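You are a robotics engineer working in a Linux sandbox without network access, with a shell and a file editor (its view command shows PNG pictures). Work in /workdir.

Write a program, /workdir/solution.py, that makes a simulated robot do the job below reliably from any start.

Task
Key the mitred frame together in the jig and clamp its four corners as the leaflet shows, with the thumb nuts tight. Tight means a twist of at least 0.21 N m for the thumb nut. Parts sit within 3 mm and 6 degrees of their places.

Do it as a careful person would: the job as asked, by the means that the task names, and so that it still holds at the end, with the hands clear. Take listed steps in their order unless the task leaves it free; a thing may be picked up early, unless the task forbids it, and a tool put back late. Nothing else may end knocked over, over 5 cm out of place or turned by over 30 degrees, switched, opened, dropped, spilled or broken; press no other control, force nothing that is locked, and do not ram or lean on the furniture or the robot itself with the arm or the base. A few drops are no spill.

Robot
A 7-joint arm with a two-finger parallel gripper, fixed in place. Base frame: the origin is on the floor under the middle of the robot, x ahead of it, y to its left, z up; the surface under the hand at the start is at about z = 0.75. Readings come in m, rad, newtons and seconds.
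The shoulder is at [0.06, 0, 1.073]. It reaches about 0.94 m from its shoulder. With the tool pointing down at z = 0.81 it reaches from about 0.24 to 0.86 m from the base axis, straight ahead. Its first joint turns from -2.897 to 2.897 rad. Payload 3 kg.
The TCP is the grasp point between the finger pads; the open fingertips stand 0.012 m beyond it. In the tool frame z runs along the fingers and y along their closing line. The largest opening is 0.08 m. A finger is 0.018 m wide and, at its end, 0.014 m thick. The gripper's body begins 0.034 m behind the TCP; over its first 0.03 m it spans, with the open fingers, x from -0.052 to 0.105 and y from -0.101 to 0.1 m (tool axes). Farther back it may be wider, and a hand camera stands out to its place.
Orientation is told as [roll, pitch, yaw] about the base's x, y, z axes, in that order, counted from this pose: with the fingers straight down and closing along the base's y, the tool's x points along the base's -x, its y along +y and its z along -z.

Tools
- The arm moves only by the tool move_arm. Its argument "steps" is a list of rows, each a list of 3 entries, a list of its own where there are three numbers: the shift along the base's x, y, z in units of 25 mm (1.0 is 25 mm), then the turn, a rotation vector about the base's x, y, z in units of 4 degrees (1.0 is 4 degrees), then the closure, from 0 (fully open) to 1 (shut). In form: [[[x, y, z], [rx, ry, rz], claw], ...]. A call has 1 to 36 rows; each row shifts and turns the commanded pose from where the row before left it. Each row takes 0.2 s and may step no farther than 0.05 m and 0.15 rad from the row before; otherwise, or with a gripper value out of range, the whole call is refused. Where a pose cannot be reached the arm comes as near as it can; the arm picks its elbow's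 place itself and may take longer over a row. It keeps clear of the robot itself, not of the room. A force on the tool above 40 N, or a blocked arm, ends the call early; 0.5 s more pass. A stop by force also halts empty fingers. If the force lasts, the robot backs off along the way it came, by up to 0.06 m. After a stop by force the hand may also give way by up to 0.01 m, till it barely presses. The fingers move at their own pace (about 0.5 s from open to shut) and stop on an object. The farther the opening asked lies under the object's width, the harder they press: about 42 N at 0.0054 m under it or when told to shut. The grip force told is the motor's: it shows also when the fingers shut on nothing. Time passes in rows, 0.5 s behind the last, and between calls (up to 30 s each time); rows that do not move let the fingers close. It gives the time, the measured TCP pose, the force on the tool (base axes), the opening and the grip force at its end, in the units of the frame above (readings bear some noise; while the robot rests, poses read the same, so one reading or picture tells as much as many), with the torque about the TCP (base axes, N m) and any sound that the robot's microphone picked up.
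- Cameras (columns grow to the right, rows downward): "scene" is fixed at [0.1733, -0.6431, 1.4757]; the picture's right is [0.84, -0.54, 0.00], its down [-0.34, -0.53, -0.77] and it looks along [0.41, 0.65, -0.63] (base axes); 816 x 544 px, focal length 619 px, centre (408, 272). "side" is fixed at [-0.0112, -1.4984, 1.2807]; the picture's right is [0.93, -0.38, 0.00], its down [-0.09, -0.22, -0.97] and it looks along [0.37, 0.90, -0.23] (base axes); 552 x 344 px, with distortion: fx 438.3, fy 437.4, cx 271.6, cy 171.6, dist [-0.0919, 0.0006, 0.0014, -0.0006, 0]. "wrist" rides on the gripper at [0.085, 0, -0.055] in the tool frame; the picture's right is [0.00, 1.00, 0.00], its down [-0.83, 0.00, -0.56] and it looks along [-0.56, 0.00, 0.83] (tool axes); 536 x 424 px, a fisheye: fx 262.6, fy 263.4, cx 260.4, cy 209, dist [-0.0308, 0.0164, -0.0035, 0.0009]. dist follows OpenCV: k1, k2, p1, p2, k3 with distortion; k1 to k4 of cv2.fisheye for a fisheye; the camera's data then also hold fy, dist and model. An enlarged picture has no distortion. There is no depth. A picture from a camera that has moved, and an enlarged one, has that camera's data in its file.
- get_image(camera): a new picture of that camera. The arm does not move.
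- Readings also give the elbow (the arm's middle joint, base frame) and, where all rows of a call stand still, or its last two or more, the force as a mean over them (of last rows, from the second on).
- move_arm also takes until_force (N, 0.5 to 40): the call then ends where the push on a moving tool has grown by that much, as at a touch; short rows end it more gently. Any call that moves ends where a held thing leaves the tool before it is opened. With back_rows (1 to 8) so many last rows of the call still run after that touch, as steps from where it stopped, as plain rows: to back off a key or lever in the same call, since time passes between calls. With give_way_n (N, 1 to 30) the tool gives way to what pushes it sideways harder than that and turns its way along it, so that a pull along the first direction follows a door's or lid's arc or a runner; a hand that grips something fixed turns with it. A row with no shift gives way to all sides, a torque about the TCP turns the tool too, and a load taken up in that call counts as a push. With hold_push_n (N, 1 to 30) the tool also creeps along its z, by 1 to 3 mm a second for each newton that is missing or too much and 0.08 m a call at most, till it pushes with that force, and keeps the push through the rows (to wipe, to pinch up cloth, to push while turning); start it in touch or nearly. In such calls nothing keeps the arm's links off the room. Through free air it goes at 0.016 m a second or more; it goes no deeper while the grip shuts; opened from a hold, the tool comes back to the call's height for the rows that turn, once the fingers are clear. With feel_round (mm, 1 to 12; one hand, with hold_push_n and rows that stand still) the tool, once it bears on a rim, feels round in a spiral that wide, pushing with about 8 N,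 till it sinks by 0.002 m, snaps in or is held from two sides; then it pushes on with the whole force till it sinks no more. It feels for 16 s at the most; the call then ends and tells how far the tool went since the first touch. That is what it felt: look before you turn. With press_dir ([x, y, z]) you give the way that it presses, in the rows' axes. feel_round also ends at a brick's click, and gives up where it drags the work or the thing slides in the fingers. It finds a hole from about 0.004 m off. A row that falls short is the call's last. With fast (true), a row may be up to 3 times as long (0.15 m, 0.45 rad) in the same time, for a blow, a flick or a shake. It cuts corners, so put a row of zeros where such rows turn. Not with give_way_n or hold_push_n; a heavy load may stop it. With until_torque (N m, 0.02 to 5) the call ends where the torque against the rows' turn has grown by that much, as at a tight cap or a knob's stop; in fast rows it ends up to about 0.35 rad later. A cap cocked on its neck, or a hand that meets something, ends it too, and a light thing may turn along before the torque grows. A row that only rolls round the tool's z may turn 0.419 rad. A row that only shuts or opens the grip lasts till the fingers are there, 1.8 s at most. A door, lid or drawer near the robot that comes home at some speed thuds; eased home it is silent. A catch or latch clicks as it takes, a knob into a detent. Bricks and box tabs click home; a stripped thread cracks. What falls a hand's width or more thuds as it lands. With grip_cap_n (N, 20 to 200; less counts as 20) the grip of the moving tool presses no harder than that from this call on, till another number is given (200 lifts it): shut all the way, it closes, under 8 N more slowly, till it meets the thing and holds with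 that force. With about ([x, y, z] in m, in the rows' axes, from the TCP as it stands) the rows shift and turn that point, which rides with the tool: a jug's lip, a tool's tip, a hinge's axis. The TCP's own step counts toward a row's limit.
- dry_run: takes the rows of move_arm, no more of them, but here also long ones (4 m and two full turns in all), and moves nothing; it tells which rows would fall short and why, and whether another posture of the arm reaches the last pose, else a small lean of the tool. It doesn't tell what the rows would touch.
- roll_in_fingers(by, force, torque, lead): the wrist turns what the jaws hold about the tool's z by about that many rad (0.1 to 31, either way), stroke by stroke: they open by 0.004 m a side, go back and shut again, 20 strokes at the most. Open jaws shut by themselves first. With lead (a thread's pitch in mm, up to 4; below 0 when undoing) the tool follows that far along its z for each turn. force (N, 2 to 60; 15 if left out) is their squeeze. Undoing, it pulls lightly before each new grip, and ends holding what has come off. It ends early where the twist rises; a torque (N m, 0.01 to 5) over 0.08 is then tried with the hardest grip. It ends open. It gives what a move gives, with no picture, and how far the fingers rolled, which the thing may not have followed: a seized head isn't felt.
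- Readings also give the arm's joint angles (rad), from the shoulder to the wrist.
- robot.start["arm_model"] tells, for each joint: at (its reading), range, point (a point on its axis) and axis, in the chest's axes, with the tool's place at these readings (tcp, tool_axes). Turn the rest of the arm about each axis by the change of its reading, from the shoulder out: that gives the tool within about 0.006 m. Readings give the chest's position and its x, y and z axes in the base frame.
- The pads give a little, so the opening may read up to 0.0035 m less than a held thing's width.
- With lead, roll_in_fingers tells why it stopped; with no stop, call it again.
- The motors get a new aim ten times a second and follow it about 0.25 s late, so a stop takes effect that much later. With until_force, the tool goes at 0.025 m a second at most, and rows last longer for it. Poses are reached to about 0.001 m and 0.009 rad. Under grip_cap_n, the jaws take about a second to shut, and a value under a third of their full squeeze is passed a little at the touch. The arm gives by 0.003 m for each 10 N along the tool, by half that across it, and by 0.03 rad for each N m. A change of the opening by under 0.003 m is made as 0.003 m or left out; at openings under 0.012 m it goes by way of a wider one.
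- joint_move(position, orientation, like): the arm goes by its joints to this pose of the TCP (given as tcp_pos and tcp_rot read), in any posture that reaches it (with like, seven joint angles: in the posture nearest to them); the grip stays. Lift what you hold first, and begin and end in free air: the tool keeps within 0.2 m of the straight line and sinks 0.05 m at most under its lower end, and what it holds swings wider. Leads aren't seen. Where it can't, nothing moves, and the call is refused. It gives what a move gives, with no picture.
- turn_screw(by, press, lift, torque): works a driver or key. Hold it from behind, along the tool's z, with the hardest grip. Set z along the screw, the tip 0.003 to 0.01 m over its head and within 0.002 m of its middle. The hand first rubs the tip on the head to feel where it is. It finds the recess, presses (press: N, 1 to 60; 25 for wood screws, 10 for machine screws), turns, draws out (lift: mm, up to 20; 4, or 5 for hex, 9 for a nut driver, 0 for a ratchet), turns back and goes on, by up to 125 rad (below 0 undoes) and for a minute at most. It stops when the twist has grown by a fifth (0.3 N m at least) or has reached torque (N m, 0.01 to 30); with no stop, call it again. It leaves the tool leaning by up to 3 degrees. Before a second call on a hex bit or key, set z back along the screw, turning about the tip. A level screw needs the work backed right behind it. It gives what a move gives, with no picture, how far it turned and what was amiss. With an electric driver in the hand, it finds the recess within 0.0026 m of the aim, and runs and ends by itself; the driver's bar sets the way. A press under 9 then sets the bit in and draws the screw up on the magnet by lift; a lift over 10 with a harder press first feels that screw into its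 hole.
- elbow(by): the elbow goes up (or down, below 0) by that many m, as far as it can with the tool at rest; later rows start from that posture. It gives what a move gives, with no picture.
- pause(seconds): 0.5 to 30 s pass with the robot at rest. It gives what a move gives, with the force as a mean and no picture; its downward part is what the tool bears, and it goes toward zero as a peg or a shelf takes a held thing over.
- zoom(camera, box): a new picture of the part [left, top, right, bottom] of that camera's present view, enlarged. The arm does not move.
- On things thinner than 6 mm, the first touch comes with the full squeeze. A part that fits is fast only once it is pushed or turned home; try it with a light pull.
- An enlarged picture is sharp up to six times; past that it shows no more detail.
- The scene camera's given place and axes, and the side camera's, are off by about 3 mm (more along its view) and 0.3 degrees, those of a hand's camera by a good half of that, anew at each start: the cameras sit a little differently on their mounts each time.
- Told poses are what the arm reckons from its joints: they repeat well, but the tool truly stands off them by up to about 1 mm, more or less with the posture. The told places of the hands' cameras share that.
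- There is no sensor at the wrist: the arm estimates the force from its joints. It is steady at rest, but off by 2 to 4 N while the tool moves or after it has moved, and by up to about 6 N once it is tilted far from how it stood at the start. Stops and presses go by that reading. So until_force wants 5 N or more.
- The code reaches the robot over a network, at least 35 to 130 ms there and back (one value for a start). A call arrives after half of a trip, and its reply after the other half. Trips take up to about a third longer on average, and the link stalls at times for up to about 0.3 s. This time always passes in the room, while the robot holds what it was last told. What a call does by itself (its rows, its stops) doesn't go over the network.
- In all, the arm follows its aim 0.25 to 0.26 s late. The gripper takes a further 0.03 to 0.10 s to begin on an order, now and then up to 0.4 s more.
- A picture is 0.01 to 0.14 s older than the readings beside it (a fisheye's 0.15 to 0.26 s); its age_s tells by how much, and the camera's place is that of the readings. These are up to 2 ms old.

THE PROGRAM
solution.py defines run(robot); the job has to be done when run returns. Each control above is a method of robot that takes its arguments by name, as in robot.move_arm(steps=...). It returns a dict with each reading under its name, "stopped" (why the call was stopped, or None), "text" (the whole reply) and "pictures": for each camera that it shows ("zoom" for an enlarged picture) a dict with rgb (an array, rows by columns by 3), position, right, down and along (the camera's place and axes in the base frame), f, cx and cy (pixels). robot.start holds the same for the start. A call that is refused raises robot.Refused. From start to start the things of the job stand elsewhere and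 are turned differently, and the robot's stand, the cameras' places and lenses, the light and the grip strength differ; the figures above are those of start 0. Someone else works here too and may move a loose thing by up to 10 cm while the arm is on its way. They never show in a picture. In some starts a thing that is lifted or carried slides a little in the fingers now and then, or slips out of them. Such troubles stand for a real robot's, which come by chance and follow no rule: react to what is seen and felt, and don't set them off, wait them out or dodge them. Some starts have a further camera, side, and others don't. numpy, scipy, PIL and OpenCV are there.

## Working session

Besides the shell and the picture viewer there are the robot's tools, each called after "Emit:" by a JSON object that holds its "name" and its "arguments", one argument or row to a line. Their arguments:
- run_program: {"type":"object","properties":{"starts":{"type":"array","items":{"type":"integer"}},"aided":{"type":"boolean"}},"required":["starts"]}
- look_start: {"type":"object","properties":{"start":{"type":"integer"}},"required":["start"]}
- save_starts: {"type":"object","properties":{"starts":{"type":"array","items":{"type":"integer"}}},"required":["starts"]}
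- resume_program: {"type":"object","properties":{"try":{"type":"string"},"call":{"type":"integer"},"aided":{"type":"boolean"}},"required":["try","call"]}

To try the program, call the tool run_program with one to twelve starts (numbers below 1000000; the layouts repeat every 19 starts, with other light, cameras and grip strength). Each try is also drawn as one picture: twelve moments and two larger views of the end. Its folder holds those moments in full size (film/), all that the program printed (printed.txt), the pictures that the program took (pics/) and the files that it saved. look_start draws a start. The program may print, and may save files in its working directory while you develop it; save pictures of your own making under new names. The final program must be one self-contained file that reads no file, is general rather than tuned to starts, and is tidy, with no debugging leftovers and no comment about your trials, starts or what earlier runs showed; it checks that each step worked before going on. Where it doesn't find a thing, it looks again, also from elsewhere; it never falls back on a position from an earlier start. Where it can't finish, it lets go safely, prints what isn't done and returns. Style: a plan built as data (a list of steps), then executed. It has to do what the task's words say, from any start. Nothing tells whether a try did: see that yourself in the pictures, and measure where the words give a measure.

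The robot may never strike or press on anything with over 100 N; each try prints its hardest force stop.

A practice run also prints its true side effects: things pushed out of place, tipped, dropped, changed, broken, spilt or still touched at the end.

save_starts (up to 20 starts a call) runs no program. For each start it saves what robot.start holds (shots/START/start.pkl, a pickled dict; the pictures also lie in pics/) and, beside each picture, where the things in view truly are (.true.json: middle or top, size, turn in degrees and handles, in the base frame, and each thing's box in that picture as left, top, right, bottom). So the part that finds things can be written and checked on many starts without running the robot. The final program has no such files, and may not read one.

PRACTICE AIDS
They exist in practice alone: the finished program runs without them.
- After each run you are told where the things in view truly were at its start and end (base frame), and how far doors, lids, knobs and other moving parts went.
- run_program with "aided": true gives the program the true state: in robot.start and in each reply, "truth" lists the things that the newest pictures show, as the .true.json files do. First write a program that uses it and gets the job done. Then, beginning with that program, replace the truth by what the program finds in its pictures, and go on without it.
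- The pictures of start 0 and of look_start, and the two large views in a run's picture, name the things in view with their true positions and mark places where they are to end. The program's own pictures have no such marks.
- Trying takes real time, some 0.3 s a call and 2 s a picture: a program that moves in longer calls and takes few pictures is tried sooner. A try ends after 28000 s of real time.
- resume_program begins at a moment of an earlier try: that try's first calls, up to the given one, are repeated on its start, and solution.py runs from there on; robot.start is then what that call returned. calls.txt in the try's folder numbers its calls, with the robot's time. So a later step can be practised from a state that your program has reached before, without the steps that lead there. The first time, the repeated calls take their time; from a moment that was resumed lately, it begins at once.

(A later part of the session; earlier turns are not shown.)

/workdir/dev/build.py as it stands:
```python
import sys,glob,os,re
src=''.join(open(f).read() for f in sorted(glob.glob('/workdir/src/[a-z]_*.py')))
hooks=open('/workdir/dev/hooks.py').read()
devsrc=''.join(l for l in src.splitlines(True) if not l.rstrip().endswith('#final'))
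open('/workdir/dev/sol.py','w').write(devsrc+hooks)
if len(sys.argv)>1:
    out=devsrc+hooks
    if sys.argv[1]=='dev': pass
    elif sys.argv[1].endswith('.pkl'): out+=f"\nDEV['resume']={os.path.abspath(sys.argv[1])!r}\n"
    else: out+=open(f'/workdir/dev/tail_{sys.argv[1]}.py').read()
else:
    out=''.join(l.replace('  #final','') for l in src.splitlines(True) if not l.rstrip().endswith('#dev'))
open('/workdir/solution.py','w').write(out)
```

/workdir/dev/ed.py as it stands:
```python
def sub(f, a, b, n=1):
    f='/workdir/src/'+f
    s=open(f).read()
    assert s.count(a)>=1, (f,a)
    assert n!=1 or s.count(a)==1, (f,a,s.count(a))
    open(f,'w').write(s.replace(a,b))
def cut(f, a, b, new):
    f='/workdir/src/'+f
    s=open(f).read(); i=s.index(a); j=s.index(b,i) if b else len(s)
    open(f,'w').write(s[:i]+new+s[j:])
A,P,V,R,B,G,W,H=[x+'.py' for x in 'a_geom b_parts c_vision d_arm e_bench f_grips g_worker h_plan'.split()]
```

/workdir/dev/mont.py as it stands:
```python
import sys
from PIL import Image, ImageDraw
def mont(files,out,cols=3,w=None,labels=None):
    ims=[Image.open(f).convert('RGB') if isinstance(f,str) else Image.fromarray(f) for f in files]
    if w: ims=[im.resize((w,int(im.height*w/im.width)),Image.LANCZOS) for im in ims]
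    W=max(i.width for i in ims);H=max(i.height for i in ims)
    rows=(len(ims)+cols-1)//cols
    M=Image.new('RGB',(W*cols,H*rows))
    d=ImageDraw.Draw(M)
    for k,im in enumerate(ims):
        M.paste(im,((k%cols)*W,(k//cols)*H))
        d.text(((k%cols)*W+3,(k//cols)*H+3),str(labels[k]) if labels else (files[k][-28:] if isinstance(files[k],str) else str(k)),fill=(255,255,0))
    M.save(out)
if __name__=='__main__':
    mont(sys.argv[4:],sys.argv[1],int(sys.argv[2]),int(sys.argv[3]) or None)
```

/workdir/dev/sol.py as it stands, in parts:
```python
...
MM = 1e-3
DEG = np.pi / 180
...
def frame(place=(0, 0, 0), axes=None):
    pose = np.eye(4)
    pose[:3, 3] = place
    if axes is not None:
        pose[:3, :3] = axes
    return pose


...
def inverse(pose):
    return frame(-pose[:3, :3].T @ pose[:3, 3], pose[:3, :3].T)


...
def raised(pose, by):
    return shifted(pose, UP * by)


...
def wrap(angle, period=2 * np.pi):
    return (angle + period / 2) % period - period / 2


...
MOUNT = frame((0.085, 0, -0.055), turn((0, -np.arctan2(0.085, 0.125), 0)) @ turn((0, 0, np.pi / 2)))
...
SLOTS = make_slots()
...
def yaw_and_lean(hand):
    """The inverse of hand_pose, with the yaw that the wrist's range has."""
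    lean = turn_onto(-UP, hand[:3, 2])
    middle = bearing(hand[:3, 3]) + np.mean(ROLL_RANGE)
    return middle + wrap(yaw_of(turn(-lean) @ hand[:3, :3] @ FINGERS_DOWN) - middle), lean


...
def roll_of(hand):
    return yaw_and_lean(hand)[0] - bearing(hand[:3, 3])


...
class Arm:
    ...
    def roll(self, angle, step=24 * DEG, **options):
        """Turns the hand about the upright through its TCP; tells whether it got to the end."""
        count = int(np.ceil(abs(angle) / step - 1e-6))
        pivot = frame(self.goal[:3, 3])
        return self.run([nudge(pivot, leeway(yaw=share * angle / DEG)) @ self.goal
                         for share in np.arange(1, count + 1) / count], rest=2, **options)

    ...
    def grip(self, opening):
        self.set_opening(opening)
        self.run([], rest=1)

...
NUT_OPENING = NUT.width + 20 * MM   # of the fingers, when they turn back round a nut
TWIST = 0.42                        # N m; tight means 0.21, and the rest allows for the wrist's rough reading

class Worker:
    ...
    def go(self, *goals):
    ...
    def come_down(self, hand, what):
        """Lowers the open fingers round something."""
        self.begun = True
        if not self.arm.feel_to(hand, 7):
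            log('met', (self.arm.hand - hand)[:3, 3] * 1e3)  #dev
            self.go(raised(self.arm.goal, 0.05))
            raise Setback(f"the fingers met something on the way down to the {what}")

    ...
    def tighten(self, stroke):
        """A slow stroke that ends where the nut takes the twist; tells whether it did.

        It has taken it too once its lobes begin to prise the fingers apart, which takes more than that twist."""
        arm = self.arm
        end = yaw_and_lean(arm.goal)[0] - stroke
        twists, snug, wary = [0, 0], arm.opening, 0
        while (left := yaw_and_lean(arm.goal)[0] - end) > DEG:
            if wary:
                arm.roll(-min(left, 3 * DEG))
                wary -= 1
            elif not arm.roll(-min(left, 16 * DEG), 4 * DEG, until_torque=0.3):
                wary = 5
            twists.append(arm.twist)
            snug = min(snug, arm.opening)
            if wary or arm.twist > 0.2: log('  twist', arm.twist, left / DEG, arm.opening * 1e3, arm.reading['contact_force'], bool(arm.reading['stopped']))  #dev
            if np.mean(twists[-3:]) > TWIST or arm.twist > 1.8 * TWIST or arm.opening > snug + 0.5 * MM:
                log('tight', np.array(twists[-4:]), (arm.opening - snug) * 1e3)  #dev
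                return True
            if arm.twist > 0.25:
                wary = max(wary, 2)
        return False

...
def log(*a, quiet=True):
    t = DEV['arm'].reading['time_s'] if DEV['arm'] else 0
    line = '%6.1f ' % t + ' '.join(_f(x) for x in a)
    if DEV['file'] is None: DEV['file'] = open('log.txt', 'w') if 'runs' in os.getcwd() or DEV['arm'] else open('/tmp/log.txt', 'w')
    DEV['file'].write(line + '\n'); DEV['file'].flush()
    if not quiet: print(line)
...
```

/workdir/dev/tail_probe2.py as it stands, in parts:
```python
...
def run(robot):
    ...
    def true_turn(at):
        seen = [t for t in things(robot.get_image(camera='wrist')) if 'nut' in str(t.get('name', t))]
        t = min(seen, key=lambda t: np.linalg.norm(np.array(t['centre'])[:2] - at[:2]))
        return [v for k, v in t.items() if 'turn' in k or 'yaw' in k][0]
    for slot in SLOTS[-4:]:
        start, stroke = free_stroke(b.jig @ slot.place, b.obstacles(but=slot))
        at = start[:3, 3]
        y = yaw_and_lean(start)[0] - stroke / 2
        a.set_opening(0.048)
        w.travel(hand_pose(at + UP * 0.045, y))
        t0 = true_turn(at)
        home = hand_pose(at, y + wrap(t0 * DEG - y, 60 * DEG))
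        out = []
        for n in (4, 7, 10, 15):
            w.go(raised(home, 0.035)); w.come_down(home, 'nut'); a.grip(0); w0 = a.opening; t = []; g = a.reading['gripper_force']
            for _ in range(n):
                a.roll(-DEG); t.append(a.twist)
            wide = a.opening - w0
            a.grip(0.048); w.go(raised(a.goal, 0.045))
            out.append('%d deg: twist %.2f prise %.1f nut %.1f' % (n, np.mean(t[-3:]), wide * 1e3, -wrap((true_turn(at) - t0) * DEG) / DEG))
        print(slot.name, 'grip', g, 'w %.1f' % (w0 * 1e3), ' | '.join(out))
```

View /workdir/viz/t1.png

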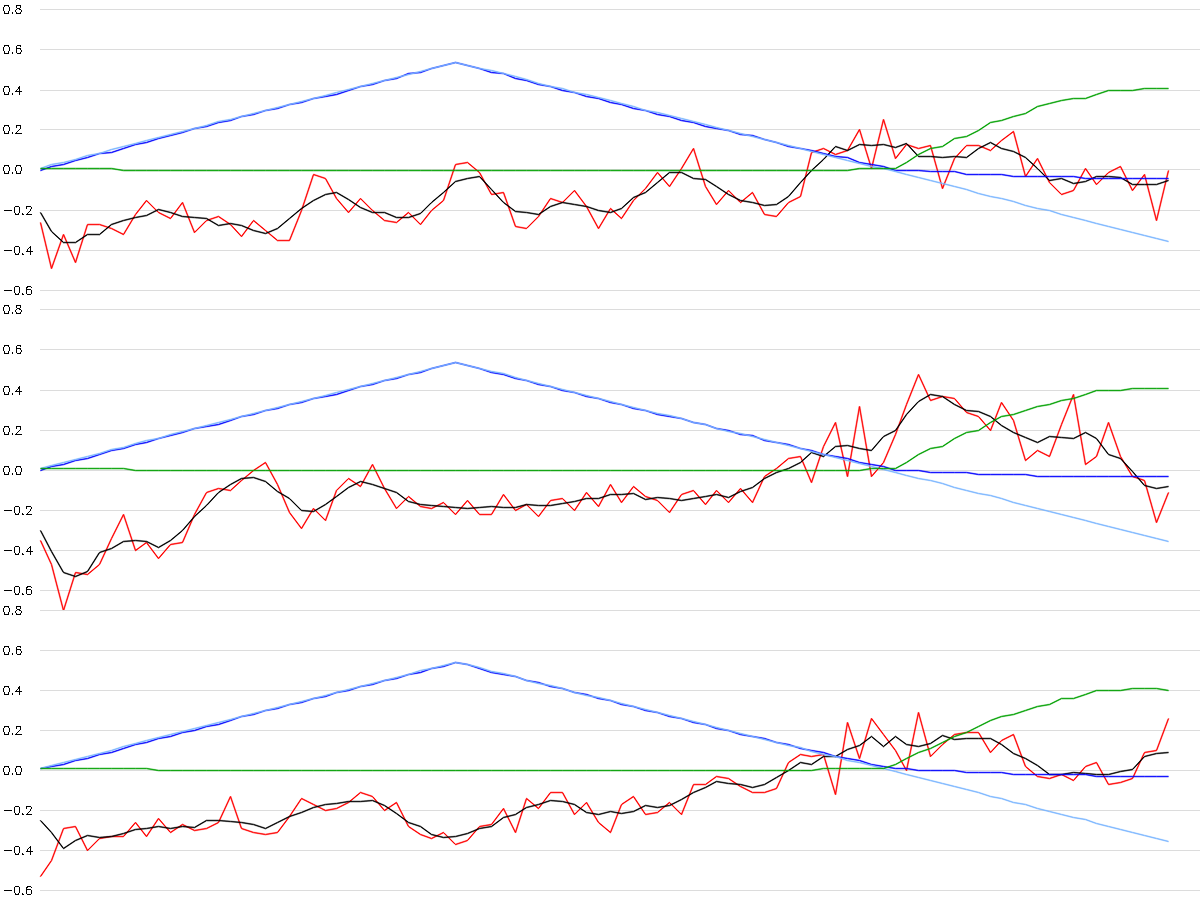

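```bash
cd /workdir && for d in runs/0[1-4]*; do [ -f $d/log.txt ] && grep -m1 "picked long" $d/log.txt | awk -v d=$d '{print d, $NF}'; done | awk '{split($1,a,"start"); g[a[2]]=$2} END{for(k in g) printf "%s:%s ", k, g[k]}' | tr ' ' '\n' | sort -t: -k2 -n | tr '\n' ' '; echo; grep -h " tight \[" runs/036*/log.txt runs/03[89]*/log.txt | cut -c1-100; grep -n "twist" runs/036_start68/log.txt | head -50 | cut -c1-120
```

```text
5:20.900 65:21.100 13:22.200 70:22.400 20:22.800 43:22.900 17:23.000 78:24.000 56:24.200 8:25.500 74:26.100 45:26.400 28:26.800 19:27.300 35:29.200 61:31.500 12:32.100 3:32.300 31:32.600 41:34.400 11:35.800 66:35.900 72:36.000 64:36.200 38:36.400 68:36.600 63:37.200 10:40.100 15:40.200 7:40.200 52:40.600 1:40.700 2:41.000 62:41.500 0:42.300 60:42.400 23:44.200 
 750.0 tight [-0.24,0.66,0.62,0.75] 0.200
1071.8 tight [0.34,0.4,0.41,0.56] 0.000
1236.2 tight [0.07,0.47,0.49,0.63] 0.000
1398.9 tight [0.37,0.39,0.37,0.56] 0.300
 715.1 tight [-0.17,0.23,0.59,0.56] 0.000
 889.1 tight [0.4,0.38,0.39,0.56] 0.000
1060.2 tight [0.4,0.21,0.53,0.53] 0.000
1224.2 tight [0.27,0.38,0.47,0.53] 0.000
 916.5 tight [0.2,0.49,0.53,0.51] 0.200
1039.7 tight [0.22,0.31,0.36,0.61] 0.000
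1331.9 tight [0.02,0.33,0.43,0.63] 0.000
1589.3 tight [0.24,0.51,0.39,0.45] 0.000
381: 711.6   twist -0.170 224.000 27.200 [2.8, 1.4, -1.1] True
382: 712.8   twist 0.230 209.975 27.200 [3.0, 0.4, -1.4] False
383: 714.0   twist 0.590 206.975 27.200 [-0.6, 2.5, -0.6] False
384: 715.1   twist 0.560 203.975 27.200 [-1.1, 0.9, -0.2] False
419: 879.8   twist -0.010 240.000 27.200 [3.9, -0.2, -1.3] True
420: 880.9   twist 0.220 233.591 27.200 [4.1, 0.8, -1.4] False
421: 882.1   twist 0.350 230.591 27.200 [3.7, -1.1, -1.4] False
422: 883.3   twist 0.260 227.591 27.200 [1.6, 0.2, -1.4] False
423: 884.5   twist 0.330 224.591 27.200 [3.0, -0.6, -0.7] False
424: 885.6   twist 0.400 221.591 27.200 [-3.6, -1.5, 1.2] False
425: 886.8   twist 0.380 218.591 27.200 [4.3, -1.6, -0.3] False
426: 888.0   twist 0.390 215.591 27.200 [-2.5, -3.5, 1.8] False
427: 889.1   twist 0.560 212.591 27.200 [-4.2, -1.8, 2.2] False
453:1050.8   twist -0.020 240.000 27.200 [0.6, -1.4, -0.8] True
454:1052.0   twist -0.010 234.994 27.200 [1.7, 0.1, -0.5] False
455:1053.2   twist 0.100 231.994 27.200 [4.9, 2.0, -0.8] False
456:1054.3   twist 0.100 228.994 27.200 [0.7, -1.4, -0.3] False
457:1055.5   twist 0.380 225.994 27.200 [-0.1, -0.8, 2.6] False
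458:1056.7   twist 0.400 222.994 27.200 [0.2, -0.8, 1.1] False
459:1057.8   twist 0.210 219.994 27.200 [-0.6, -2.6, 2.6] False
460:1059.0   twist 0.530 216.994 27.200 [4.9, 1.1, -0.9] False
461:1060.2   twist 0.530 213.994 27.200 [0.1, -1.5, -1.2] False
493:1219.6   twist 0.080 240.000 27.200 [-3.3, 0.9, 0.3] True
494:1220.7   twist 0.270 229.271 27.200 [2.2, -2.0, -0.2] False
495:1221.9   twist 0.380 226.271 27.200 [2.2, 0.1, 0.4] False
496:1223.1   twist 0.470 223.271 27.200 [3.6, -1.7, -0.9] False
497:1224.2   twist 0.530 220.271 27.200 [2.8, -1.1, -0.4] False
```

```bash
cd /workdir && python3 - <<'E'
import sys; sys.path.insert(0,'/workdir/dev')
from ed import *
sub(W,'''TWIST = 0.42                        #''','''TWIST = 0.6                         #''')
sub(W,'''            if np.mean(twists[-3:]) > TWIST or arm.twist > 1.8 * TWIST or arm.opening > snug + 0.5 * MM:''','''            if np.mean(twists[-3:]) > TWIST or arm.opening > snug + 0.5 * MM:''')
sub(W,'''            if wary or arm.twist > 0.2: log('  twist',''','''            if True: log('  twist',''')
E
python3 dev/build.py dev
```

```text
(no output)
```

Emit:
{"name": "run_program", "arguments": {
  "starts": [23,222]
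}}

```text
start 23: the program ran to its end; ended at 1186 s after 765 calls; force stops 0; side effects: none; picture: runs/045_start23/film.png
truly, at the start (base frame, m): long mitred moulding middle [0.537, 0.258, 0.759], turned 180.0 degrees; short mitred moulding middle [0.665, 0.41, 0.759], turned 0.0 degrees; long mitred moulding middle [0.603, 0.345, 0.759], turned 5.0 degrees; short mitred moulding middle [0.61, 0.549, 0.759], turned 67.0 degrees; butterfly key middle [0.652, -0.307, 0.764], turned -126.0 degrees; corner hold-down middle [0.763, -0.44, 0.765], turned -24.0 degrees; butterfly key middle [0.626, -0.379, 0.764], turned -13.0 degrees; corner hold-down middle [0.556, -0.235, 0.765], turned -134.0 degrees; butterfly key middle [0.87, -0.234, 0.764], turned 7.0 degrees; corner hold-down middle [0.433, 0.031, 0.765], turned 87.0 degrees; butterfly key middle [0.785, -0.248, 0.764], turned 164.0 degrees; corner hold-down middle [0.329, -0.212, 0.765], turned 38.0 degrees; thumb nut middle [0.466, -0.145, 0.759], turned -37.0 degrees; thumb nut middle [0.685, -0.19, 0.759], turned 86.0 degrees; thumb nut middle [0.563, -0.32, 0.759], turned 175.0 degrees; thumb nut middle [0.447, -0.248, 0.759], turned -173.0 degrees
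truly, at the end (base frame, m): long mitred moulding middle [0.593, 0.05, 0.777], turned -90.0 degrees; short mitred moulding middle [0.665, -0.052, 0.777], turned 0.0 degrees; long mitred moulding middle [0.737, 0.05, 0.777], turned 90.0 degrees; short mitred moulding middle [0.665, 0.152, 0.777], turned -180.0 degrees; butterfly key middle [0.736, -0.052, 0.782], turned -135.0 degrees; corner hold-down middle [0.565, -0.079, 0.783], turned 45.0 degrees; butterfly key middle [0.592, 0.152, 0.782], turned -135.0 degrees; corner hold-down middle [0.764, 0.179, 0.783], turned -135.0 degrees; butterfly key middle [0.593, -0.052, 0.782], turned 136.0 degrees; corner hold-down middle [0.765, -0.079, 0.783], turned 134.0 degrees; butterfly key middle [0.737, 0.152, 0.782], turned 135.0 degrees; corner hold-down middle [0.566, 0.178, 0.783], turned -45.0 degrees; thumb nut middle [0.771, -0.086, 0.807], turned 68.0 degrees; thumb nut middle [0.771, 0.186, 0.807], turned -85.0 degrees; thumb nut middle [0.559, 0.186, 0.807], turned -19.0 degrees; thumb nut middle [0.559, -0.086, 0.807], turned -50.0 degrees
fit the far left hold-down: the hold-down slipped out of the fingers
Done.

start 222: the program ran to its end; ended at 1139 s after 758 calls; force stops 0; side effects: none; picture: runs/045_start222/film.png
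truly, at the start (base frame, m): long mitred moulding middle [0.637, 0.279, 0.759], turned 179.0 degrees; short mitred moulding middle [0.665, 0.41, 0.759], turned 0.0 degrees; long mitred moulding middle [0.676, 0.347, 0.759], turned 5.0 degrees; short mitred moulding middle [0.591, 0.547, 0.759], turned -92.0 degrees; butterfly key middle [0.619, -0.332, 0.764], turned -147.0 degrees; corner hold-down middle [0.606, -0.228, 0.765], turned 144.0 degrees; butterfly key middle [0.467, -0.107, 0.764], turned 69.0 degrees; corner hold-down middle [0.755, -0.279, 0.765], turned -1.0 degrees; butterfly key middle [0.618, -0.462, 0.764], turned 22.0 degrees; corner hold-down middle [0.707, -0.188, 0.765], turned -129.0 degrees; butterfly key middle [0.874, -0.37, 0.764], turned -41.0 degrees; corner hold-down middle [0.902, -0.287, 0.765], turned -136.0 degrees; thumb nut middle [0.748, -0.384, 0.759], turned -7.0 degrees; thumb nut middle [0.69, -0.483, 0.759], turned -179.0 degrees; thumb nut middle [0.419, -0.28, 0.759], turned 174.0 degrees; thumb nut middle [0.519, -0.283, 0.759], turned 6.0 degrees
truly, at the end (base frame, m): long mitred moulding middle [0.593, 0.049, 0.777], turned -90.0 degrees; short mitred moulding middle [0.665, -0.053, 0.777], turned 0.0 degrees; long mitred moulding middle [0.737, 0.05, 0.777], turned 90.0 degrees; short mitred moulding middle [0.664, 0.152, 0.777], turned 180.0 degrees; butterfly key middle [0.736, -0.053, 0.782], turned -135.0 degrees; corner hold-down middle [0.566, 0.18, 0.783], turned -45.0 degrees; butterfly key middle [0.592, 0.152, 0.782], turned -134.0 degrees; corner hold-down middle [0.763, -0.079, 0.783], turned 135.0 degrees; butterfly key middle [0.737, 0.152, 0.782], turned 135.0 degrees; corner hold-down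 middle [0.764, 0.179, 0.783], turned -135.0 degrees; butterfly key middle [0.593, -0.053, 0.782], turned -45.0 degrees; corner hold-down middle [0.566, -0.079, 0.783], turned 45.0 degrees; thumb nut middle [0.559, 0.186, 0.807], turned 165.0 degrees; thumb nut middle [0.559, -0.086, 0.807], turned -51.0 degrees; thumb nut middle [0.771, -0.086, 0.807], turned -56.0 degrees; thumb nut middle [0.771, 0.186, 0.807], turned 158.0 degrees
screw on the near right thumb nut: the thumb nut slipped out of the fingers
Done.
```

```bash
cd /workdir && for r in 045_start23 045_start222; do grep -m1 "picked long" runs/$r/log.txt | awk '{print "grip", $NF}'; grep "  twist\| tight \[" runs/$r/log.txt | awk '$2=="twist"{printf "%.2f@%d ", $3, $4} $2=="tight"{print "=> prise", $4}'; done; tail -1 runs/045_start23/calls.txt
python3 - <<'E'
s=open('/workdir/dev/tail_probe2.py').read()
i=s.index("        out = []")
s=s[:i]+'''        w.go(raised(home, 0.035)); w.come_down(home, 'nut'); a.grip(0)
        rows = []; y0 = yaw_and_lean(a.hand)[0]
        for step in [-2] * 14 + [2] * 8 + [-12] + [12, -12] * 3 + [-24, -24, -24]:
            a.roll(step * DEG)
            rows.append(((yaw_and_lean(a.hand)[0] - y0) / DEG, wrap((true_turn(at) - t0) * DEG) / DEG, a.twist, a.opening * 1e3, a.reading['gripper_force']))
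            if 'crack' in a.reading['text'] or 'sound' in a.reading['text']: print(a.reading['text'][-200:])
        np.save('curve%d.npy' % SLOTS.index(slot), np.array(rows))
        a.grip(0.048); w.go(raised(a.goal, 0.045))
'''
open('/workdir/dev/tail_probe4.py','w').write(s)
E
python3 dev/build.py probe4
```

```text
grip 43.600
0.10@240 -0.10@224 0.15@208 0.14@192 0.05@176 0.11@160 0.09@144 0.02@128 0.03@112 -0.08@96 0.01@80 0.01@64 0.19@48 -0.01@32 0.01@16 -0.05@240 0.34@226 0.17@223 0.43@220 0.56@217 0.41@214 0.61@211 0.72@208 0.82@205 => prise 0.000
-0.01@240 0.05@224 0.10@208 -0.10@192 -0.01@176 -0.09@160 0.11@144 0.04@128 -0.05@112 0.03@96 0.11@80 -0.02@64 -0.03@48 0.01@32 0.01@16 -0.11@240 0.10@228 0.44@225 0.52@222 0.35@219 0.53@216 0.81@213 0.84@210 => prise 0.000
0.08@240 -0.02@224 0.00@208 -0.10@192 -0.08@176 -0.01@160 0.05@144 0.06@128 -0.01@112 -0.06@96 0.02@80 0.05@64 0.05@48 0.08@32 0.03@16 -0.16@240 0.35@226 0.05@223 0.37@220 0.40@217 0.21@214 0.57@211 0.55@208 0.87@205 => prise 0.000
0.03@240 0.16@224 0.12@208 0.08@192 0.08@176 0.02@160 0.02@144 0.04@128 0.15@112 0.09@96 -0.14@80 -0.02@64 0.05@48 0.12@32 0.20@16 -0.04@240 0.42@228 0.32@225 0.19@222 0.25@219 0.39@216 0.35@213 0.60@210 0.66@207 0.95@204 => prise 0.000
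grip 41.100
0.17@240 0.07@224 0.08@208 0.10@192 0.13@176 0.05@160 -0.02@144 0.06@128 0.09@112 0.03@96 -0.02@80 -0.02@64 0.04@48 -0.08@32 0.06@16 0.01@240 0.11@226 -0.01@223 0.28@220 0.18@217 0.58@214 0.49@211 0.74@208 => prise 0.100
0.06@240 0.01@224 0.08@208 0.12@192 -0.04@176 0.10@160 0.00@144 0.07@128 0.08@112 -0.12@96 0.08@80 0.10@64 0.03@48 0.07@32 0.14@16 0.31@240 0.16@224 0.18@221 -0.20@218 0.09@217 0.36@214 0.64@211 0.54@208 0.73@205 => prise 0.200
0.12@240 0.06@224 -0.02@208 0.02@192 0.04@176 0.07@160 0.10@144 0.12@128 -0.05@112 0.10@96 0.10@80 0.14@64 0.18@48 0.07@32 0.25@16 0.10@240 -0.28@224 0.42@221 0.30@218 0.48@215 0.68@212 0.75@209 => prise 0.200
0.11@240 0.02@224 -0.04@208 0.10@192 0.03@176 0.11@160 0.15@144 0.02@128 0.08@112 0.02@96 0.12@80 -0.01@64 0.09@48 -0.05@32 0.06@16 0.13@240 0.44@224 0.26@221 0.55@218 0.69@215 0.40@212 0.67@209 0.60@206 0.71@203 => prise 0.200
765 1185.6 s get_image
```

Emit:
{"name": "resume_program", "arguments": {
  "try": "045_start23",
  "call": 764,
  "aided": true
}}

```text
start 23: the program ran to its end; ended at 1395 s after 285 calls; force stops 8, the hardest at 40 N; side effects: none; picture: runs/046_start23/film.png
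truly, at the start (base frame, m): long mitred moulding middle [0.537, 0.258, 0.759], turned 180.0 degrees; short mitred moulding middle [0.665, 0.41, 0.759], turned 0.0 degrees; long mitred moulding middle [0.603, 0.345, 0.759], turned 5.0 degrees; short mitred moulding middle [0.61, 0.549, 0.759], turned 67.0 degrees; butterfly key middle [0.652, -0.307, 0.764], turned -126.0 degrees; corner hold-down middle [0.763, -0.44, 0.765], turned -24.0 degrees; butterfly key middle [0.626, -0.379, 0.764], turned -13.0 degrees; corner hold-down middle [0.556, -0.235, 0.765], turned -134.0 degrees; butterfly key middle [0.87, -0.234, 0.764], turned 7.0 degrees; corner hold-down middle [0.433, 0.031, 0.765], turned 87.0 degrees; butterfly key middle [0.785, -0.248, 0.764], turned 164.0 degrees; corner hold-down middle [0.329, -0.212, 0.765], turned 38.0 degrees; thumb nut middle [0.466, -0.145, 0.759], turned -37.0 degrees; thumb nut middle [0.685, -0.19, 0.759], turned 86.0 degrees; thumb nut middle [0.563, -0.32, 0.759], turned 175.0 degrees; thumb nut middle [0.447, -0.248, 0.759], turned -173.0 degrees
truly, at the end (base frame, m): long mitred moulding middle [0.593, 0.05, 0.777], turned -90.0 degrees; short mitred moulding middle [0.665, -0.052, 0.777], turned 0.0 degrees; long mitred moulding middle [0.737, 0.05, 0.777], turned 90.0 degrees; short mitred moulding middle [0.665, 0.152, 0.777], turned -180.0 degrees; butterfly key middle [0.736, -0.052, 0.782], turned -135.0 degrees; corner hold-down middle [0.565, -0.079, 0.783], turned 45.0 degrees; butterfly key middle [0.592, 0.152, 0.782], turned -135.0 degrees; corner hold-down middle [0.764, 0.179, 0.783], turned -135.0 degrees; butterfly key middle [0.593, -0.052, 0.782], turned 136.0 degrees; corner hold-down middle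 [0.765, -0.079, 0.783], turned 134.0 degrees; butterfly key middle [0.737, 0.152, 0.782], turned 135.0 degrees; corner hold-down middle [0.566, 0.178, 0.783], turned -45.0 degrees; thumb nut middle [0.771, -0.086, 0.807], turned 47.0 degrees; thumb nut middle [0.771, 0.186, 0.807], turned -107.0 degrees; thumb nut middle [0.559, 0.186, 0.807], turned -38.0 degrees; thumb nut middle [0.559, -0.086, 0.807], turned -68.0 degrees
```

```bash
cd /workdir && python3 -c "
import numpy as np
np.set_printoptions(precision=2,suppress=True,linewidth=250)
for k in (12,13,14,15):
    d=np.load('/workdir/runs/046_start23/curve%d.npy'%k); print(d[:,0].round().astype(int)); print(d[:,1].round().astype(int)); print(d[:,2]); print((d[:,3]-d[0,3]).round(1)); print()
"; grep STOPPED runs/046_start23/log.txt | cut -c1-200 | head -4
```

```text
[ -1  -3  -5  -7  -9 -11 -12 -15 -17 -19 -21 -23 -25 -27 -26 -24 -22 -20 -18 -16 -14 -12 -22 -14 -23 -13 -23 -13 -23 -47 -73 -95]
[  0  -2  -4  -5  -6  -8  -8  -9  -9 -10 -10 -10 -11 -11 -11 -11 -11 -11 -11 -11 -11 -11 -19 -15 -15 -14 -15 -14 -15 -15 -15 -22]
[ 1.12  1.09  1.16  1.17  1.14  0.77  0.67  0.85  0.6   0.59  0.74  0.47  0.84  0.33  0.23 -0.04  0.15  0.39  0.1   0.31  0.46 -0.03  0.96 -1.11  1.06 -0.84  0.6  -0.22  1.01  0.09 -0.2   0.77]
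[0.  0.  0.  0.  0.3 0.3 0.8 1.1 1.3 1.8 2.3 2.5 2.8 3.  2.8 2.5 2.3 1.8 1.3 0.8 0.3 0.  0.6 0.  1.6 0.  1.6 0.  1.6 3.8 0.3 2.5]

[ -1  -3  -5  -7  -9 -11 -12 -14 -16 -18 -20 -23 -24 -26 -25 -24 -21 -19 -17 -16 -15 -13 -22 -13 -22 -13 -22 -13 -22 -34 -42 -51]
[ -1  -2  -4  -5  -7  -8 -10 -11 -12 -13 -13 -14 -14 -14 -15 -15 -15 -15 -15 -15 -15 -14 -16 -14 -16 -14 -16 -14 -15 -19 -20 -21]
[ 0.47  0.55  0.7   0.75  0.7   0.74  1.05  0.96  0.78  0.68  1.06  0.98  0.48  0.98  0.45  0.16  0.19  0.41  0.38 -0.16 -0.55 -0.8   1.21 -0.36  0.94 -0.53  1.05 -0.4   1.01  0.19  0.22  0.07]
[ 0.   0.2  0.2  0.2  0.2  0.2  0.5  0.5  0.8  1.   1.5  2.   2.   2.5  2.3  2.   1.3  1.   0.5  0.2  0.   0.2  1.3  0.2  1.5  0.2  1.3  0.2  1.5  2.7  3.5 -8.5]

[ -1  -3  -5  -7  -9 -10 -12 -15 -16 -19 -20 -22 -25 -26 -26 -24 -22 -20 -18 -16 -14 -13 -23 -13 -22 -13 -22 -14 -22 -27 -44 -68]
[ -1  -2  -4  -5  -6  -8  -9 -10 -11 -11 -12 -12 -12 -13 -13 -13 -13 -13 -13 -13 -13 -13 -15 -14 -15 -15 -20 -15 -16 -16 -19 -19]
[ 0.6   0.53  0.53  0.78  1.04  1.07  0.89  0.82  0.88  0.91  0.8   0.83  0.87  0.96  0.33  0.22  0.49  0.59  0.43  0.72  0.15 -0.32  1.11 -0.66  1.02 -0.62  1.12 -0.75  0.83  0.37  0.15  0.67]
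[ 0.   0.2  0.2  0.2  0.5  0.5  0.8  1.   1.3  1.5  2.   2.3  2.5  2.7  2.7  2.3  1.8  1.5  1.   0.5  0.2  0.   1.8  0.   1.5  0.2  0.5  0.2  1.5  2.3  3.7 -1. ]

[ -1  -3  -5  -7  -9 -11 -13 -14 -17 -19 -21 -23 -25 -26 -26 -24 -22 -20 -18 -16 -14 -12 -23 -14 -22 -14 -22 -13 -22 -34 -58 -62]
[  0  -2  -3  -5  -6  -7  -8  -9  -9  -9 -10 -10 -11 -11 -11 -11 -11 -11 -11 -11 -11 -11 -16 -15 -16 -15 -15 -15 -15 -16 -18 -18]
[ 0.37  0.78  0.63  0.91  0.85  1.02  0.91  1.09  0.86  0.86  0.91  1.11  0.95  0.8   0.5   0.35  0.39  0.5   0.4   0.49  0.6   0.33  0.82 -0.85  0.76 -0.75  0.71 -0.55  0.74  0.46  0.29  0.35]
[ 0.   0.2  0.2  0.5  0.5  0.8  1.   1.3  1.5  2.   2.3  2.5  2.7  3.   3.   2.3  2.   1.5  1.3  0.8  0.5  0.2  1.5  0.2  1.5  0.2  1.5  0.2  1.5  3.2  0.5 -4.5]

1285.3 STOPPED stopped in row 2: the force on the tool passed its limit at 40 N (the readings are from after the stop); the commanded pose is now the measured one [0.7755,-0.0842,0.8148] [5.8, -0.4, -
1286.3 STOPPED stopped in row 2: the force on the tool passed its limit at 40 N (the readings are from after the stop); the commanded pose is now the measured one [0.7779,-0.0837,0.815] [3.7, -1.9, -4
1288.3 STOPPED stopped in row 2: the force on the tool passed its limit at 40 N (the readings are from after the stop); the commanded pose is now the measured one [0.7903,-0.0816,0.8162] [8.7, 2.9, -1
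1300.6 STOPPED stopped in row 1: the force on the tool passed its limit at 40 N (the readings are from after the stop); the commanded pose is now the measured one [0.5598,0.1838,0.8145] [-1.6, 0.0, -1
```

```bash
cd /workdir && cat > dev/t_poses.py <<'E'
from off import *
import json,glob,sys
run,a,b=sys.argv[1],float(sys.argv[2]),float(sys.argv[3])
calls=[l.split() for l in open(f'/workdir/runs/{run}/calls.txt')]
fs=sorted(f for f in glob.glob(f'/workdir/runs/{run}/pics/*.json') if not f.split('/')[-1].startswith('000'))
k=0
for c in calls:
    t=float(c[1]); txt=''
    if c[3] in('get_image','zoom'):
        j=json.load(open(fs[k])); k+=1
        if c[3]=='zoom': continue
        told=frame(j['position'],np.array([j['right'],j['down'],j['along']]).T); told[:3,:3]=Rotation.from_matrix(told[:3,:3]).as_matrix()
        h=told@inverse(MOUNT)
        txt='%s %s roll %.0f lean %s'%(fs[k-1].split('/')[-1][:-5],h[:3,3].round(3),roll_of(h)/DEG,(yaw_and_lean(h)[1]/DEG).round())
    if a<=t<=b: print(c[0],t,c[3][:5],txt, end='\n' if txt else ' | ')
E
dev/py dev/t_poses.py 042_start222 690 960 2>&1 | tail -75
```

```text
434 694.9 move_  | 435 694.9 get_i 469_wrist [ 0.581 -0.366  0.865] roll -75 lean [0. 0. 0.]
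437 702.3 move_  | 438 702.4 get_i 473_wrist [ 0.58  -0.364  0.864] roll 45 lean [ 0. -0.  0.]
441 704.1 move_  | 442 704.1 get_i 477_zoom [ 0.58  -0.367  0.864] roll 165 lean [-0.  0.  0.]
443 705.3 move_  | 444 707.5 move_  | 445 708.4 move_  | 446 713.0 move_  | 447 713.1 get_i 479_wrist [ 0.58  -0.366  0.837] roll -14 lean [-0. -0.  0.]
449 715.1 move_  | 450 715.1 get_i 481_zoom [ 0.58  -0.366  0.837] roll -14 lean [-0. -0.  0.]
452 717.6 move_  | 453 718.9 move_  | 454 720.2 move_  | 455 720.3 get_i 488_wrist [ 0.592 -0.053  0.868] roll 50 lean [-1. -0.  0.]
457 723.7 move_  | 458 723.7 get_i 491_wrist [ 0.59  -0.052  0.822] roll 50 lean [-0. -0.  0.]
461 725.5 move_  | 462 725.5 get_i 497_zoom [ 0.59  -0.052  0.86 ] roll 50 lean [-0. -0.  0.]
463 726.7 move_  | 464 728.9 move_  | 465 730.3 move_  | 466 734.4 move_  | 467 734.4 get_i 499_wrist [ 0.71  -0.184  0.832] roll 67 lean [-0.  0.  0.]
469 736.3 move_  | 470 736.3 get_i 501_zoom [ 0.71  -0.184  0.832] roll 67 lean [0. 0. 0.]
472 739.1 move_  | 473 757.5 move_  | 474 759.3 move_  | 475 760.6 move_  | 476 760.7 get_i 509_wrist [0.765 0.183 0.886] roll 31 lean [ 1. -0.  0.]
478 765.3 move_  | 479 765.4 get_i 512_wrist [0.765 0.182 0.841] roll 31 lean [ 1. -0.  0.]
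481 766.8 move_  | 482 766.9 get_i 518_wrist [0.769 0.175 0.851] roll 31 lean [-0.  0.  0.]
483 768.0 move_  | 484 770.2 move_  | 485 771.1 move_  | 486 777.0 move_  | 487 777.0 get_i 519_zoom [0.769 0.175 0.851] roll 31 lean [-0.  0.  0.]
489 779.2 move_  | 490 779.3 get_i 523_zoom [ 0.749 -0.278  0.831] roll 21 lean [ 0. -0.  0.]
492 781.0 move_  | 493 781.0 get_i 530_wrist [ 0.767 -0.084  0.886] roll 141 lean [-0.  0.  0.]
495 782.7 move_  | 496 782.7 get_i 533_wrist [ 0.765 -0.084  0.844] roll 142 lean [2. 2. 0.]
498 786.6 move_  | 499 787.6 move_  | 500 788.9 move_  | 501 789.0 get_i 536_wrist [ 0.766 -0.083  0.844] roll 142 lean [2. 2. 0.]
503 792.4 move_  | 504 792.4 get_i 539_wrist [ 0.766 -0.084  0.844] roll 142 lean [2. 2. 0.]
506 793.8 move_  | 507 793.9 get_i 544_wrist [ 0.767 -0.085  0.858] roll 142 lean [2. 3. 0.]
508 795.0 move_  | 509 797.2 move_  | 510 798.7 move_  | 511 800.4 move_  | 512 806.1 move_  | 513 806.2 get_i 545_zoom [ 0.767 -0.085  0.858] roll 142 lean [2. 3. 0.]
517 809.6 move_  | 518 809.7 get_i 557_wrist [ 0.607 -0.21   1.041] roll 21 lean [-0. -0.  0.]
520 813.3 move_  | 521 813.3 get_i 559_zoom [ 0.607 -0.21   1.041] roll 21 lean [-0. -0.  0.]
523 817.8 move_  | 524 817.8 get_i 562_wrist [ 0.719 -0.3    1.039] roll 25 lean [-0.  0.  0.]
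525 821.2 move_  | 526 821.3 get_i 563_zoom [ 0.719 -0.3    1.039] roll 25 lean [-0.  0.  0.]
527 825.3 move_  | 528 825.4 get_i 565_wrist [ 0.421 -0.301  1.04 ] roll 40 lean [0. 0. 0.]
530 828.7 move_  | 531 828.8 get_i 568_wrist [0.719 0.05  1.04 ] roll -4 lean [0. 0. 0.]
532 834.1 move_  | 533 834.1 get_i 570_wrist [0.38  0.049 1.04 ] roll -9 lean [-0. -0.  0.]
535 839.2 move_  | 536 839.3 get_i 573_zoom [0.64 0.42 1.04] roll -36 lean [0. 0. 0.]
538 844.3 move_  | 539 844.4 get_i 577_wrist [ 0.576 -0.264  0.887] roll -75 lean [ 0. -0.  0.]
541 858.8 move_  | 542 858.8 get_i 580_wrist [ 0.576 -0.264  0.885] roll 45 lean [-0. -0.  0.]
544 866.1 move_  | 545 866.2 get_i 583_wrist [ 0.576 -0.266  0.885] roll 165 lean [-0. -0.  0.]
546 867.4 move_  | 547 869.5 move_  | 548 870.5 move_  | 549 875.1 move_  | 550 877.9 move_  | 551 878.9 move_  | 552 880.0 move_  | 553 882.9 move_  | 554 883.0 get_i 584_zoom [ 0.576 -0.266  0.885] roll 165 lean [-0. -0.  0.]
557 887.9 move_  | 558 888.0 get_i 590_wrist [ 0.568 -0.265  0.805] roll 87 lean [ 26. -15.   0.]
560 893.0 move_  | 561 893.1 get_i 600_zoom [ 0.632 -0.224  1.04 ] roll 21 lean [-0.  0.  0.]
563 898.2 move_  | 564 898.2 get_i 603_wrist [ 0.61  -0.217  0.885] roll -75 lean [ 0. -0.  0.]
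566 903.1 move_  | 567 903.1 get_i 606_wrist [ 0.61  -0.217  0.886] roll 44 lean [-0. -0.  0.]
569 904.6 move_  | 570 904.6 get_i 609_wrist [ 0.61  -0.219  0.885] roll 165 lean [-0. -0.  0.]
571 905.8 move_  | 572 908.0 move_  | 573 909.4 move_  | 574 915.0 move_  | 575 915.1 get_i 610_zoom [ 0.61  -0.219  0.885] roll 165 lean [-0. -0.  0.]
577 917.2 move_  | 578 917.3 get_i 613_zoom [ 0.608 -0.223  0.832] roll 96 lean [0. 0. 0.]
580 919.0 move_  | 581 919.0 get_i 621_wrist [0.56  0.182 0.886] roll -65 lean [-0. -0.  0.]
583 923.0 move_  | 584 923.9 move_  | 585 925.3 move_  | 586 925.3 get_i 624_wrist [0.56  0.182 0.84 ] roll -65 lean [-0. -0.  0.]
588 932.0 move_  | 589 932.1 get_i 627_wrist [0.56  0.183 0.841] roll -65 lean [-0. -0.  0.]
592 935.2 move_  | 593 935.2 get_i 633_zoom [0.56  0.183 0.855] roll -65 lean [-0. -0.  0.]
594 936.4 move_  | 595 938.6 move_  | 596 940.2 move_  | 597 943.8 move_  | 598 946.5 move_  | 599 947.8 move_  | 600 949.1 move_  | 601 952.7 move_  | 602 952.7 get_i 635_wrist [ 0.883 -0.289  0.836] roll 31 lean [ -3. -31.   0.]
604 957.8 move_  | 605 957.9 get_i 637_zoom [ 0.883 -0.289  0.836] roll 31 lean [ -3. -31.   0.]
```

```bash
cd /workdir && cat runs/042_start222/pics/499_wrist.json | tr -d ' \n'; echo; ls runs/042_start222/pics/*.png | wc -l; grep -c "get_image\|zoom" runs/042_start222/calls.txt; ls runs/042_start222/pics/ | grep png | sed -n 1,24p | tr '\n' ' '; head -22 runs/042_start222/calls.txt | tr '\n' ';'
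```

```text
{"position":[0.6574,-0.2503,0.8871],"right":[-0.7789,0.6271,0.005],"down":[0.5222,0.6441,0.5589],"along":[0.3474,0.438,-0.8292],"f":262.6,"cx":260.4,"cy":209.0,"fy":263.4,"dist":[-0.0308,0.0164,-0.0035,0.0009],"model":"fisheye","age_s":0.255}
413
410
000_scene.png 000_side.png 000_wrist.png 001_wrist.png 004_wrist.png 006_wrist.png 009_wrist.png 011_wrist.png 017_wrist.png 018_zoom.png 019_zoom.png 020_zoom.png 021_zoom.png 022_zoom.png 023_zoom.png 026_wrist.png 027_zoom.png 028_zoom.png 029_zoom.png 030_zoom.png 031_zoom.png 032_zoom.png 033_zoom.png 034_zoom.png 1 0.1 s get_image;2 7.1 s move_arm;3 7.1 s get_image;4 10.9 s move_arm;5 10.9 s get_image;6 17.1 s move_arm;7 17.1 s get_image;8 20.9 s move_arm;9 21.0 s get_image;10 23.9 s move_arm;11 28.9 s joint_move;12 31.8 s move_arm;13 31.9 s get_image;14 32.0 s zoom;15 32.4 s zoom;16 32.8 s zoom;17 33.1 s zoom;18 33.4 s zoom;19 33.7 s zoom;20 37.4 s move_arm;21 37.5 s get_image;22 37.6 s zoom;
```

```bash
cd /workdir && sed -i "s/^fs=sorted(f for f in \(.*\))$/fs=sorted((f for f in \1), key=lambda f:int(f.split('\/')[-1].split('_')[0]))/" dev/t_poses.py && dev/py dev/t_poses.py 042_start222 700 925 2>&1 | tail -75
```

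```text
437 702.3 move_  | 438 702.4 get_i 479_wrist [ 0.58  -0.366  0.837] roll -14 lean [-0. -0.  0.]
441 704.1 move_  | 442 704.1 get_i 483_wrist [ 0.581 -0.366  0.812] roll -14 lean [-0. -0.  0.]
443 705.3 move_  | 444 707.5 move_  | 445 708.4 move_  | 446 713.0 move_  | 447 713.1 get_i 488_wrist [ 0.592 -0.053  0.868] roll 50 lean [-1. -0.  0.]
449 715.1 move_  | 450 715.1 get_i 491_wrist [ 0.59  -0.052  0.822] roll 50 lean [-0. -0.  0.]
452 717.6 move_  | 453 718.9 move_  | 454 720.2 move_  | 455 720.3 get_i 496_wrist [ 0.59  -0.052  0.86 ] roll 50 lean [-0. -0.  0.]
457 723.7 move_  | 458 723.7 get_i 499_wrist [ 0.71  -0.184  0.832] roll 67 lean [-0.  0.  0.]
461 725.5 move_  | 462 725.5 get_i 503_wrist [ 0.71  -0.183  0.807] roll 67 lean [-0. -0.  0.]
463 726.7 move_  | 464 728.9 move_  | 465 730.3 move_  | 466 734.4 move_  | 467 734.4 get_i 509_wrist [0.765 0.183 0.886] roll 31 lean [ 1. -0.  0.]
469 736.3 move_  | 470 736.3 get_i 512_wrist [0.765 0.182 0.841] roll 31 lean [ 1. -0.  0.]
472 739.1 move_  | 473 757.5 move_  | 474 759.3 move_  | 475 760.6 move_  | 476 760.7 get_i 518_wrist [0.769 0.175 0.851] roll 31 lean [-0.  0.  0.]
478 765.3 move_  | 479 765.4 get_i 522_wrist [ 0.749 -0.278  0.832] roll 21 lean [ 0. -0.  0.]
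481 766.8 move_  | 482 766.9 get_i 525_wrist [ 0.748 -0.279  0.807] roll 21 lean [-0. -0.  0.]
483 768.0 move_  | 484 770.2 move_  | 485 771.1 move_  | 486 777.0 move_  | 487 777.0 get_i 530_wrist [ 0.767 -0.084  0.886] roll 141 lean [-0.  0.  0.]
489 779.2 move_  | 490 779.3 get_i 533_wrist [ 0.765 -0.084  0.844] roll 142 lean [2. 2. 0.]
492 781.0 move_  | 493 781.0 get_i 536_wrist [ 0.766 -0.083  0.844] roll 142 lean [2. 2. 0.]
495 782.7 move_  | 496 782.7 get_i 539_wrist [ 0.766 -0.084  0.844] roll 142 lean [2. 2. 0.]
498 786.6 move_  | 499 787.6 move_  | 500 788.9 move_  | 501 789.0 get_i 544_wrist [ 0.767 -0.085  0.858] roll 142 lean [2. 3. 0.]
503 792.4 move_  | 504 792.4 get_i 547_wrist [ 0.609 -0.23   0.832] roll 167 lean [-0. -0.  0.]
506 793.8 move_  | 507 793.9 get_i 550_wrist [ 0.609 -0.231  0.807] roll 167 lean [-0. -0.  0.]
508 795.0 move_  | 509 797.2 move_  | 510 798.7 move_  | 511 800.4 move_  | 512 806.1 move_  | 513 806.2 get_i 557_wrist [ 0.607 -0.21   1.041] roll 21 lean [-0. -0.  0.]
517 809.6 move_  | 518 809.7 get_i 562_wrist [ 0.719 -0.3    1.039] roll 25 lean [-0.  0.  0.]
520 813.3 move_  | 521 813.3 get_i 565_wrist [ 0.421 -0.301  1.04 ] roll 40 lean [0. 0. 0.]
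523 817.8 move_  | 524 817.8 get_i 568_wrist [0.719 0.05  1.04 ] roll -4 lean [0. 0. 0.]
525 821.2 move_  | 526 821.3 get_i 570_wrist [0.38  0.049 1.04 ] roll -9 lean [-0. -0.  0.]
527 825.3 move_  | 528 825.4 get_i 572_wrist [0.64 0.42 1.04] roll -36 lean [0. 0. 0.]
530 828.7 move_  | 531 828.8 get_i 575_wrist [0.42  0.42  1.039] roll -49 lean [-0. -0.  0.]
532 834.1 move_  | 533 834.1 get_i 577_wrist [ 0.576 -0.264  0.887] roll -75 lean [ 0. -0.  0.]
535 839.2 move_  | 536 839.3 get_i 580_wrist [ 0.576 -0.264  0.885] roll 45 lean [-0. -0.  0.]
538 844.3 move_  | 539 844.4 get_i 583_wrist [ 0.576 -0.266  0.885] roll 165 lean [-0. -0.  0.]
541 858.8 move_  | 542 858.8 get_i 587_wrist [ 0.567 -0.264  0.831] roll 87 lean [ 26. -15.   0.]
544 866.1 move_  | 545 866.2 get_i 590_wrist [ 0.568 -0.265  0.805] roll 87 lean [ 26. -15.   0.]
546 867.4 move_  | 547 869.5 move_  | 548 870.5 move_  | 549 875.1 move_  | 550 877.9 move_  | 551 878.9 move_  | 552 880.0 move_  | 553 882.9 move_  | 554 883.0 get_i 599_wrist [ 0.632 -0.224  1.04 ] roll 21 lean [-0.  0.  0.]
557 887.9 move_  | 558 888.0 get_i 603_wrist [ 0.61  -0.217  0.885] roll -75 lean [ 0. -0.  0.]
560 893.0 move_  | 561 893.1 get_i 606_wrist [ 0.61  -0.217  0.886] roll 44 lean [-0. -0.  0.]
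563 898.2 move_  | 564 898.2 get_i 609_wrist [ 0.61  -0.219  0.885] roll 165 lean [-0. -0.  0.]
566 903.1 move_  | 567 903.1 get_i 612_wrist [ 0.608 -0.223  0.832] roll 96 lean [0. 0. 0.]
569 904.6 move_  | 570 904.6 get_i 616_wrist [ 0.608 -0.223  0.807] roll 96 lean [-0. -0.  0.]
571 905.8 move_  | 572 908.0 move_  | 573 909.4 move_  | 574 915.0 move_  | 575 915.1 get_i 621_wrist [0.56  0.182 0.886] roll -65 lean [-0. -0.  0.]
577 917.2 move_  | 578 917.3 get_i 624_wrist [0.56  0.182 0.84 ] roll -65 lean [-0. -0.  0.]
580 919.0 move_  | 581 919.0 get_i 627_wrist [0.56  0.183 0.841] roll -65 lean [-0. -0.  0.]
583 923.0 move_  | 584 923.9 move_  | 
```

```bash
cd /workdir && python3 dev/build.py && wc -l solution.py && awk 'length>120' solution.py | wc -l && grep -n "log(\|DEV\|dev_\|snap(\|dump(\|#dev\|#final" solution.py; diff /tmp/final_041.py solution.py; python3 -c "import ast;ast.parse(open('solution.py').read())"
```

```text
1985 solution.py
0
707:        self.logs = np.log(self.smooth + 8)
1529c1529
< TWIST = 0.42                        # N m; tight means 0.21, and the rest allows for the wrist's rough reading
---
> TWIST = 0.6                         # N m; tight means 0.21, and the rest allows for the wrist's rough reading
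1930c1930
<             if np.mean(twists[-3:]) > TWIST or arm.twist > 1.8 * TWIST or arm.opening > snug + 0.5 * MM:
---
>             if np.mean(twists[-3:]) > TWIST or arm.opening > snug + 0.5 * MM:
```

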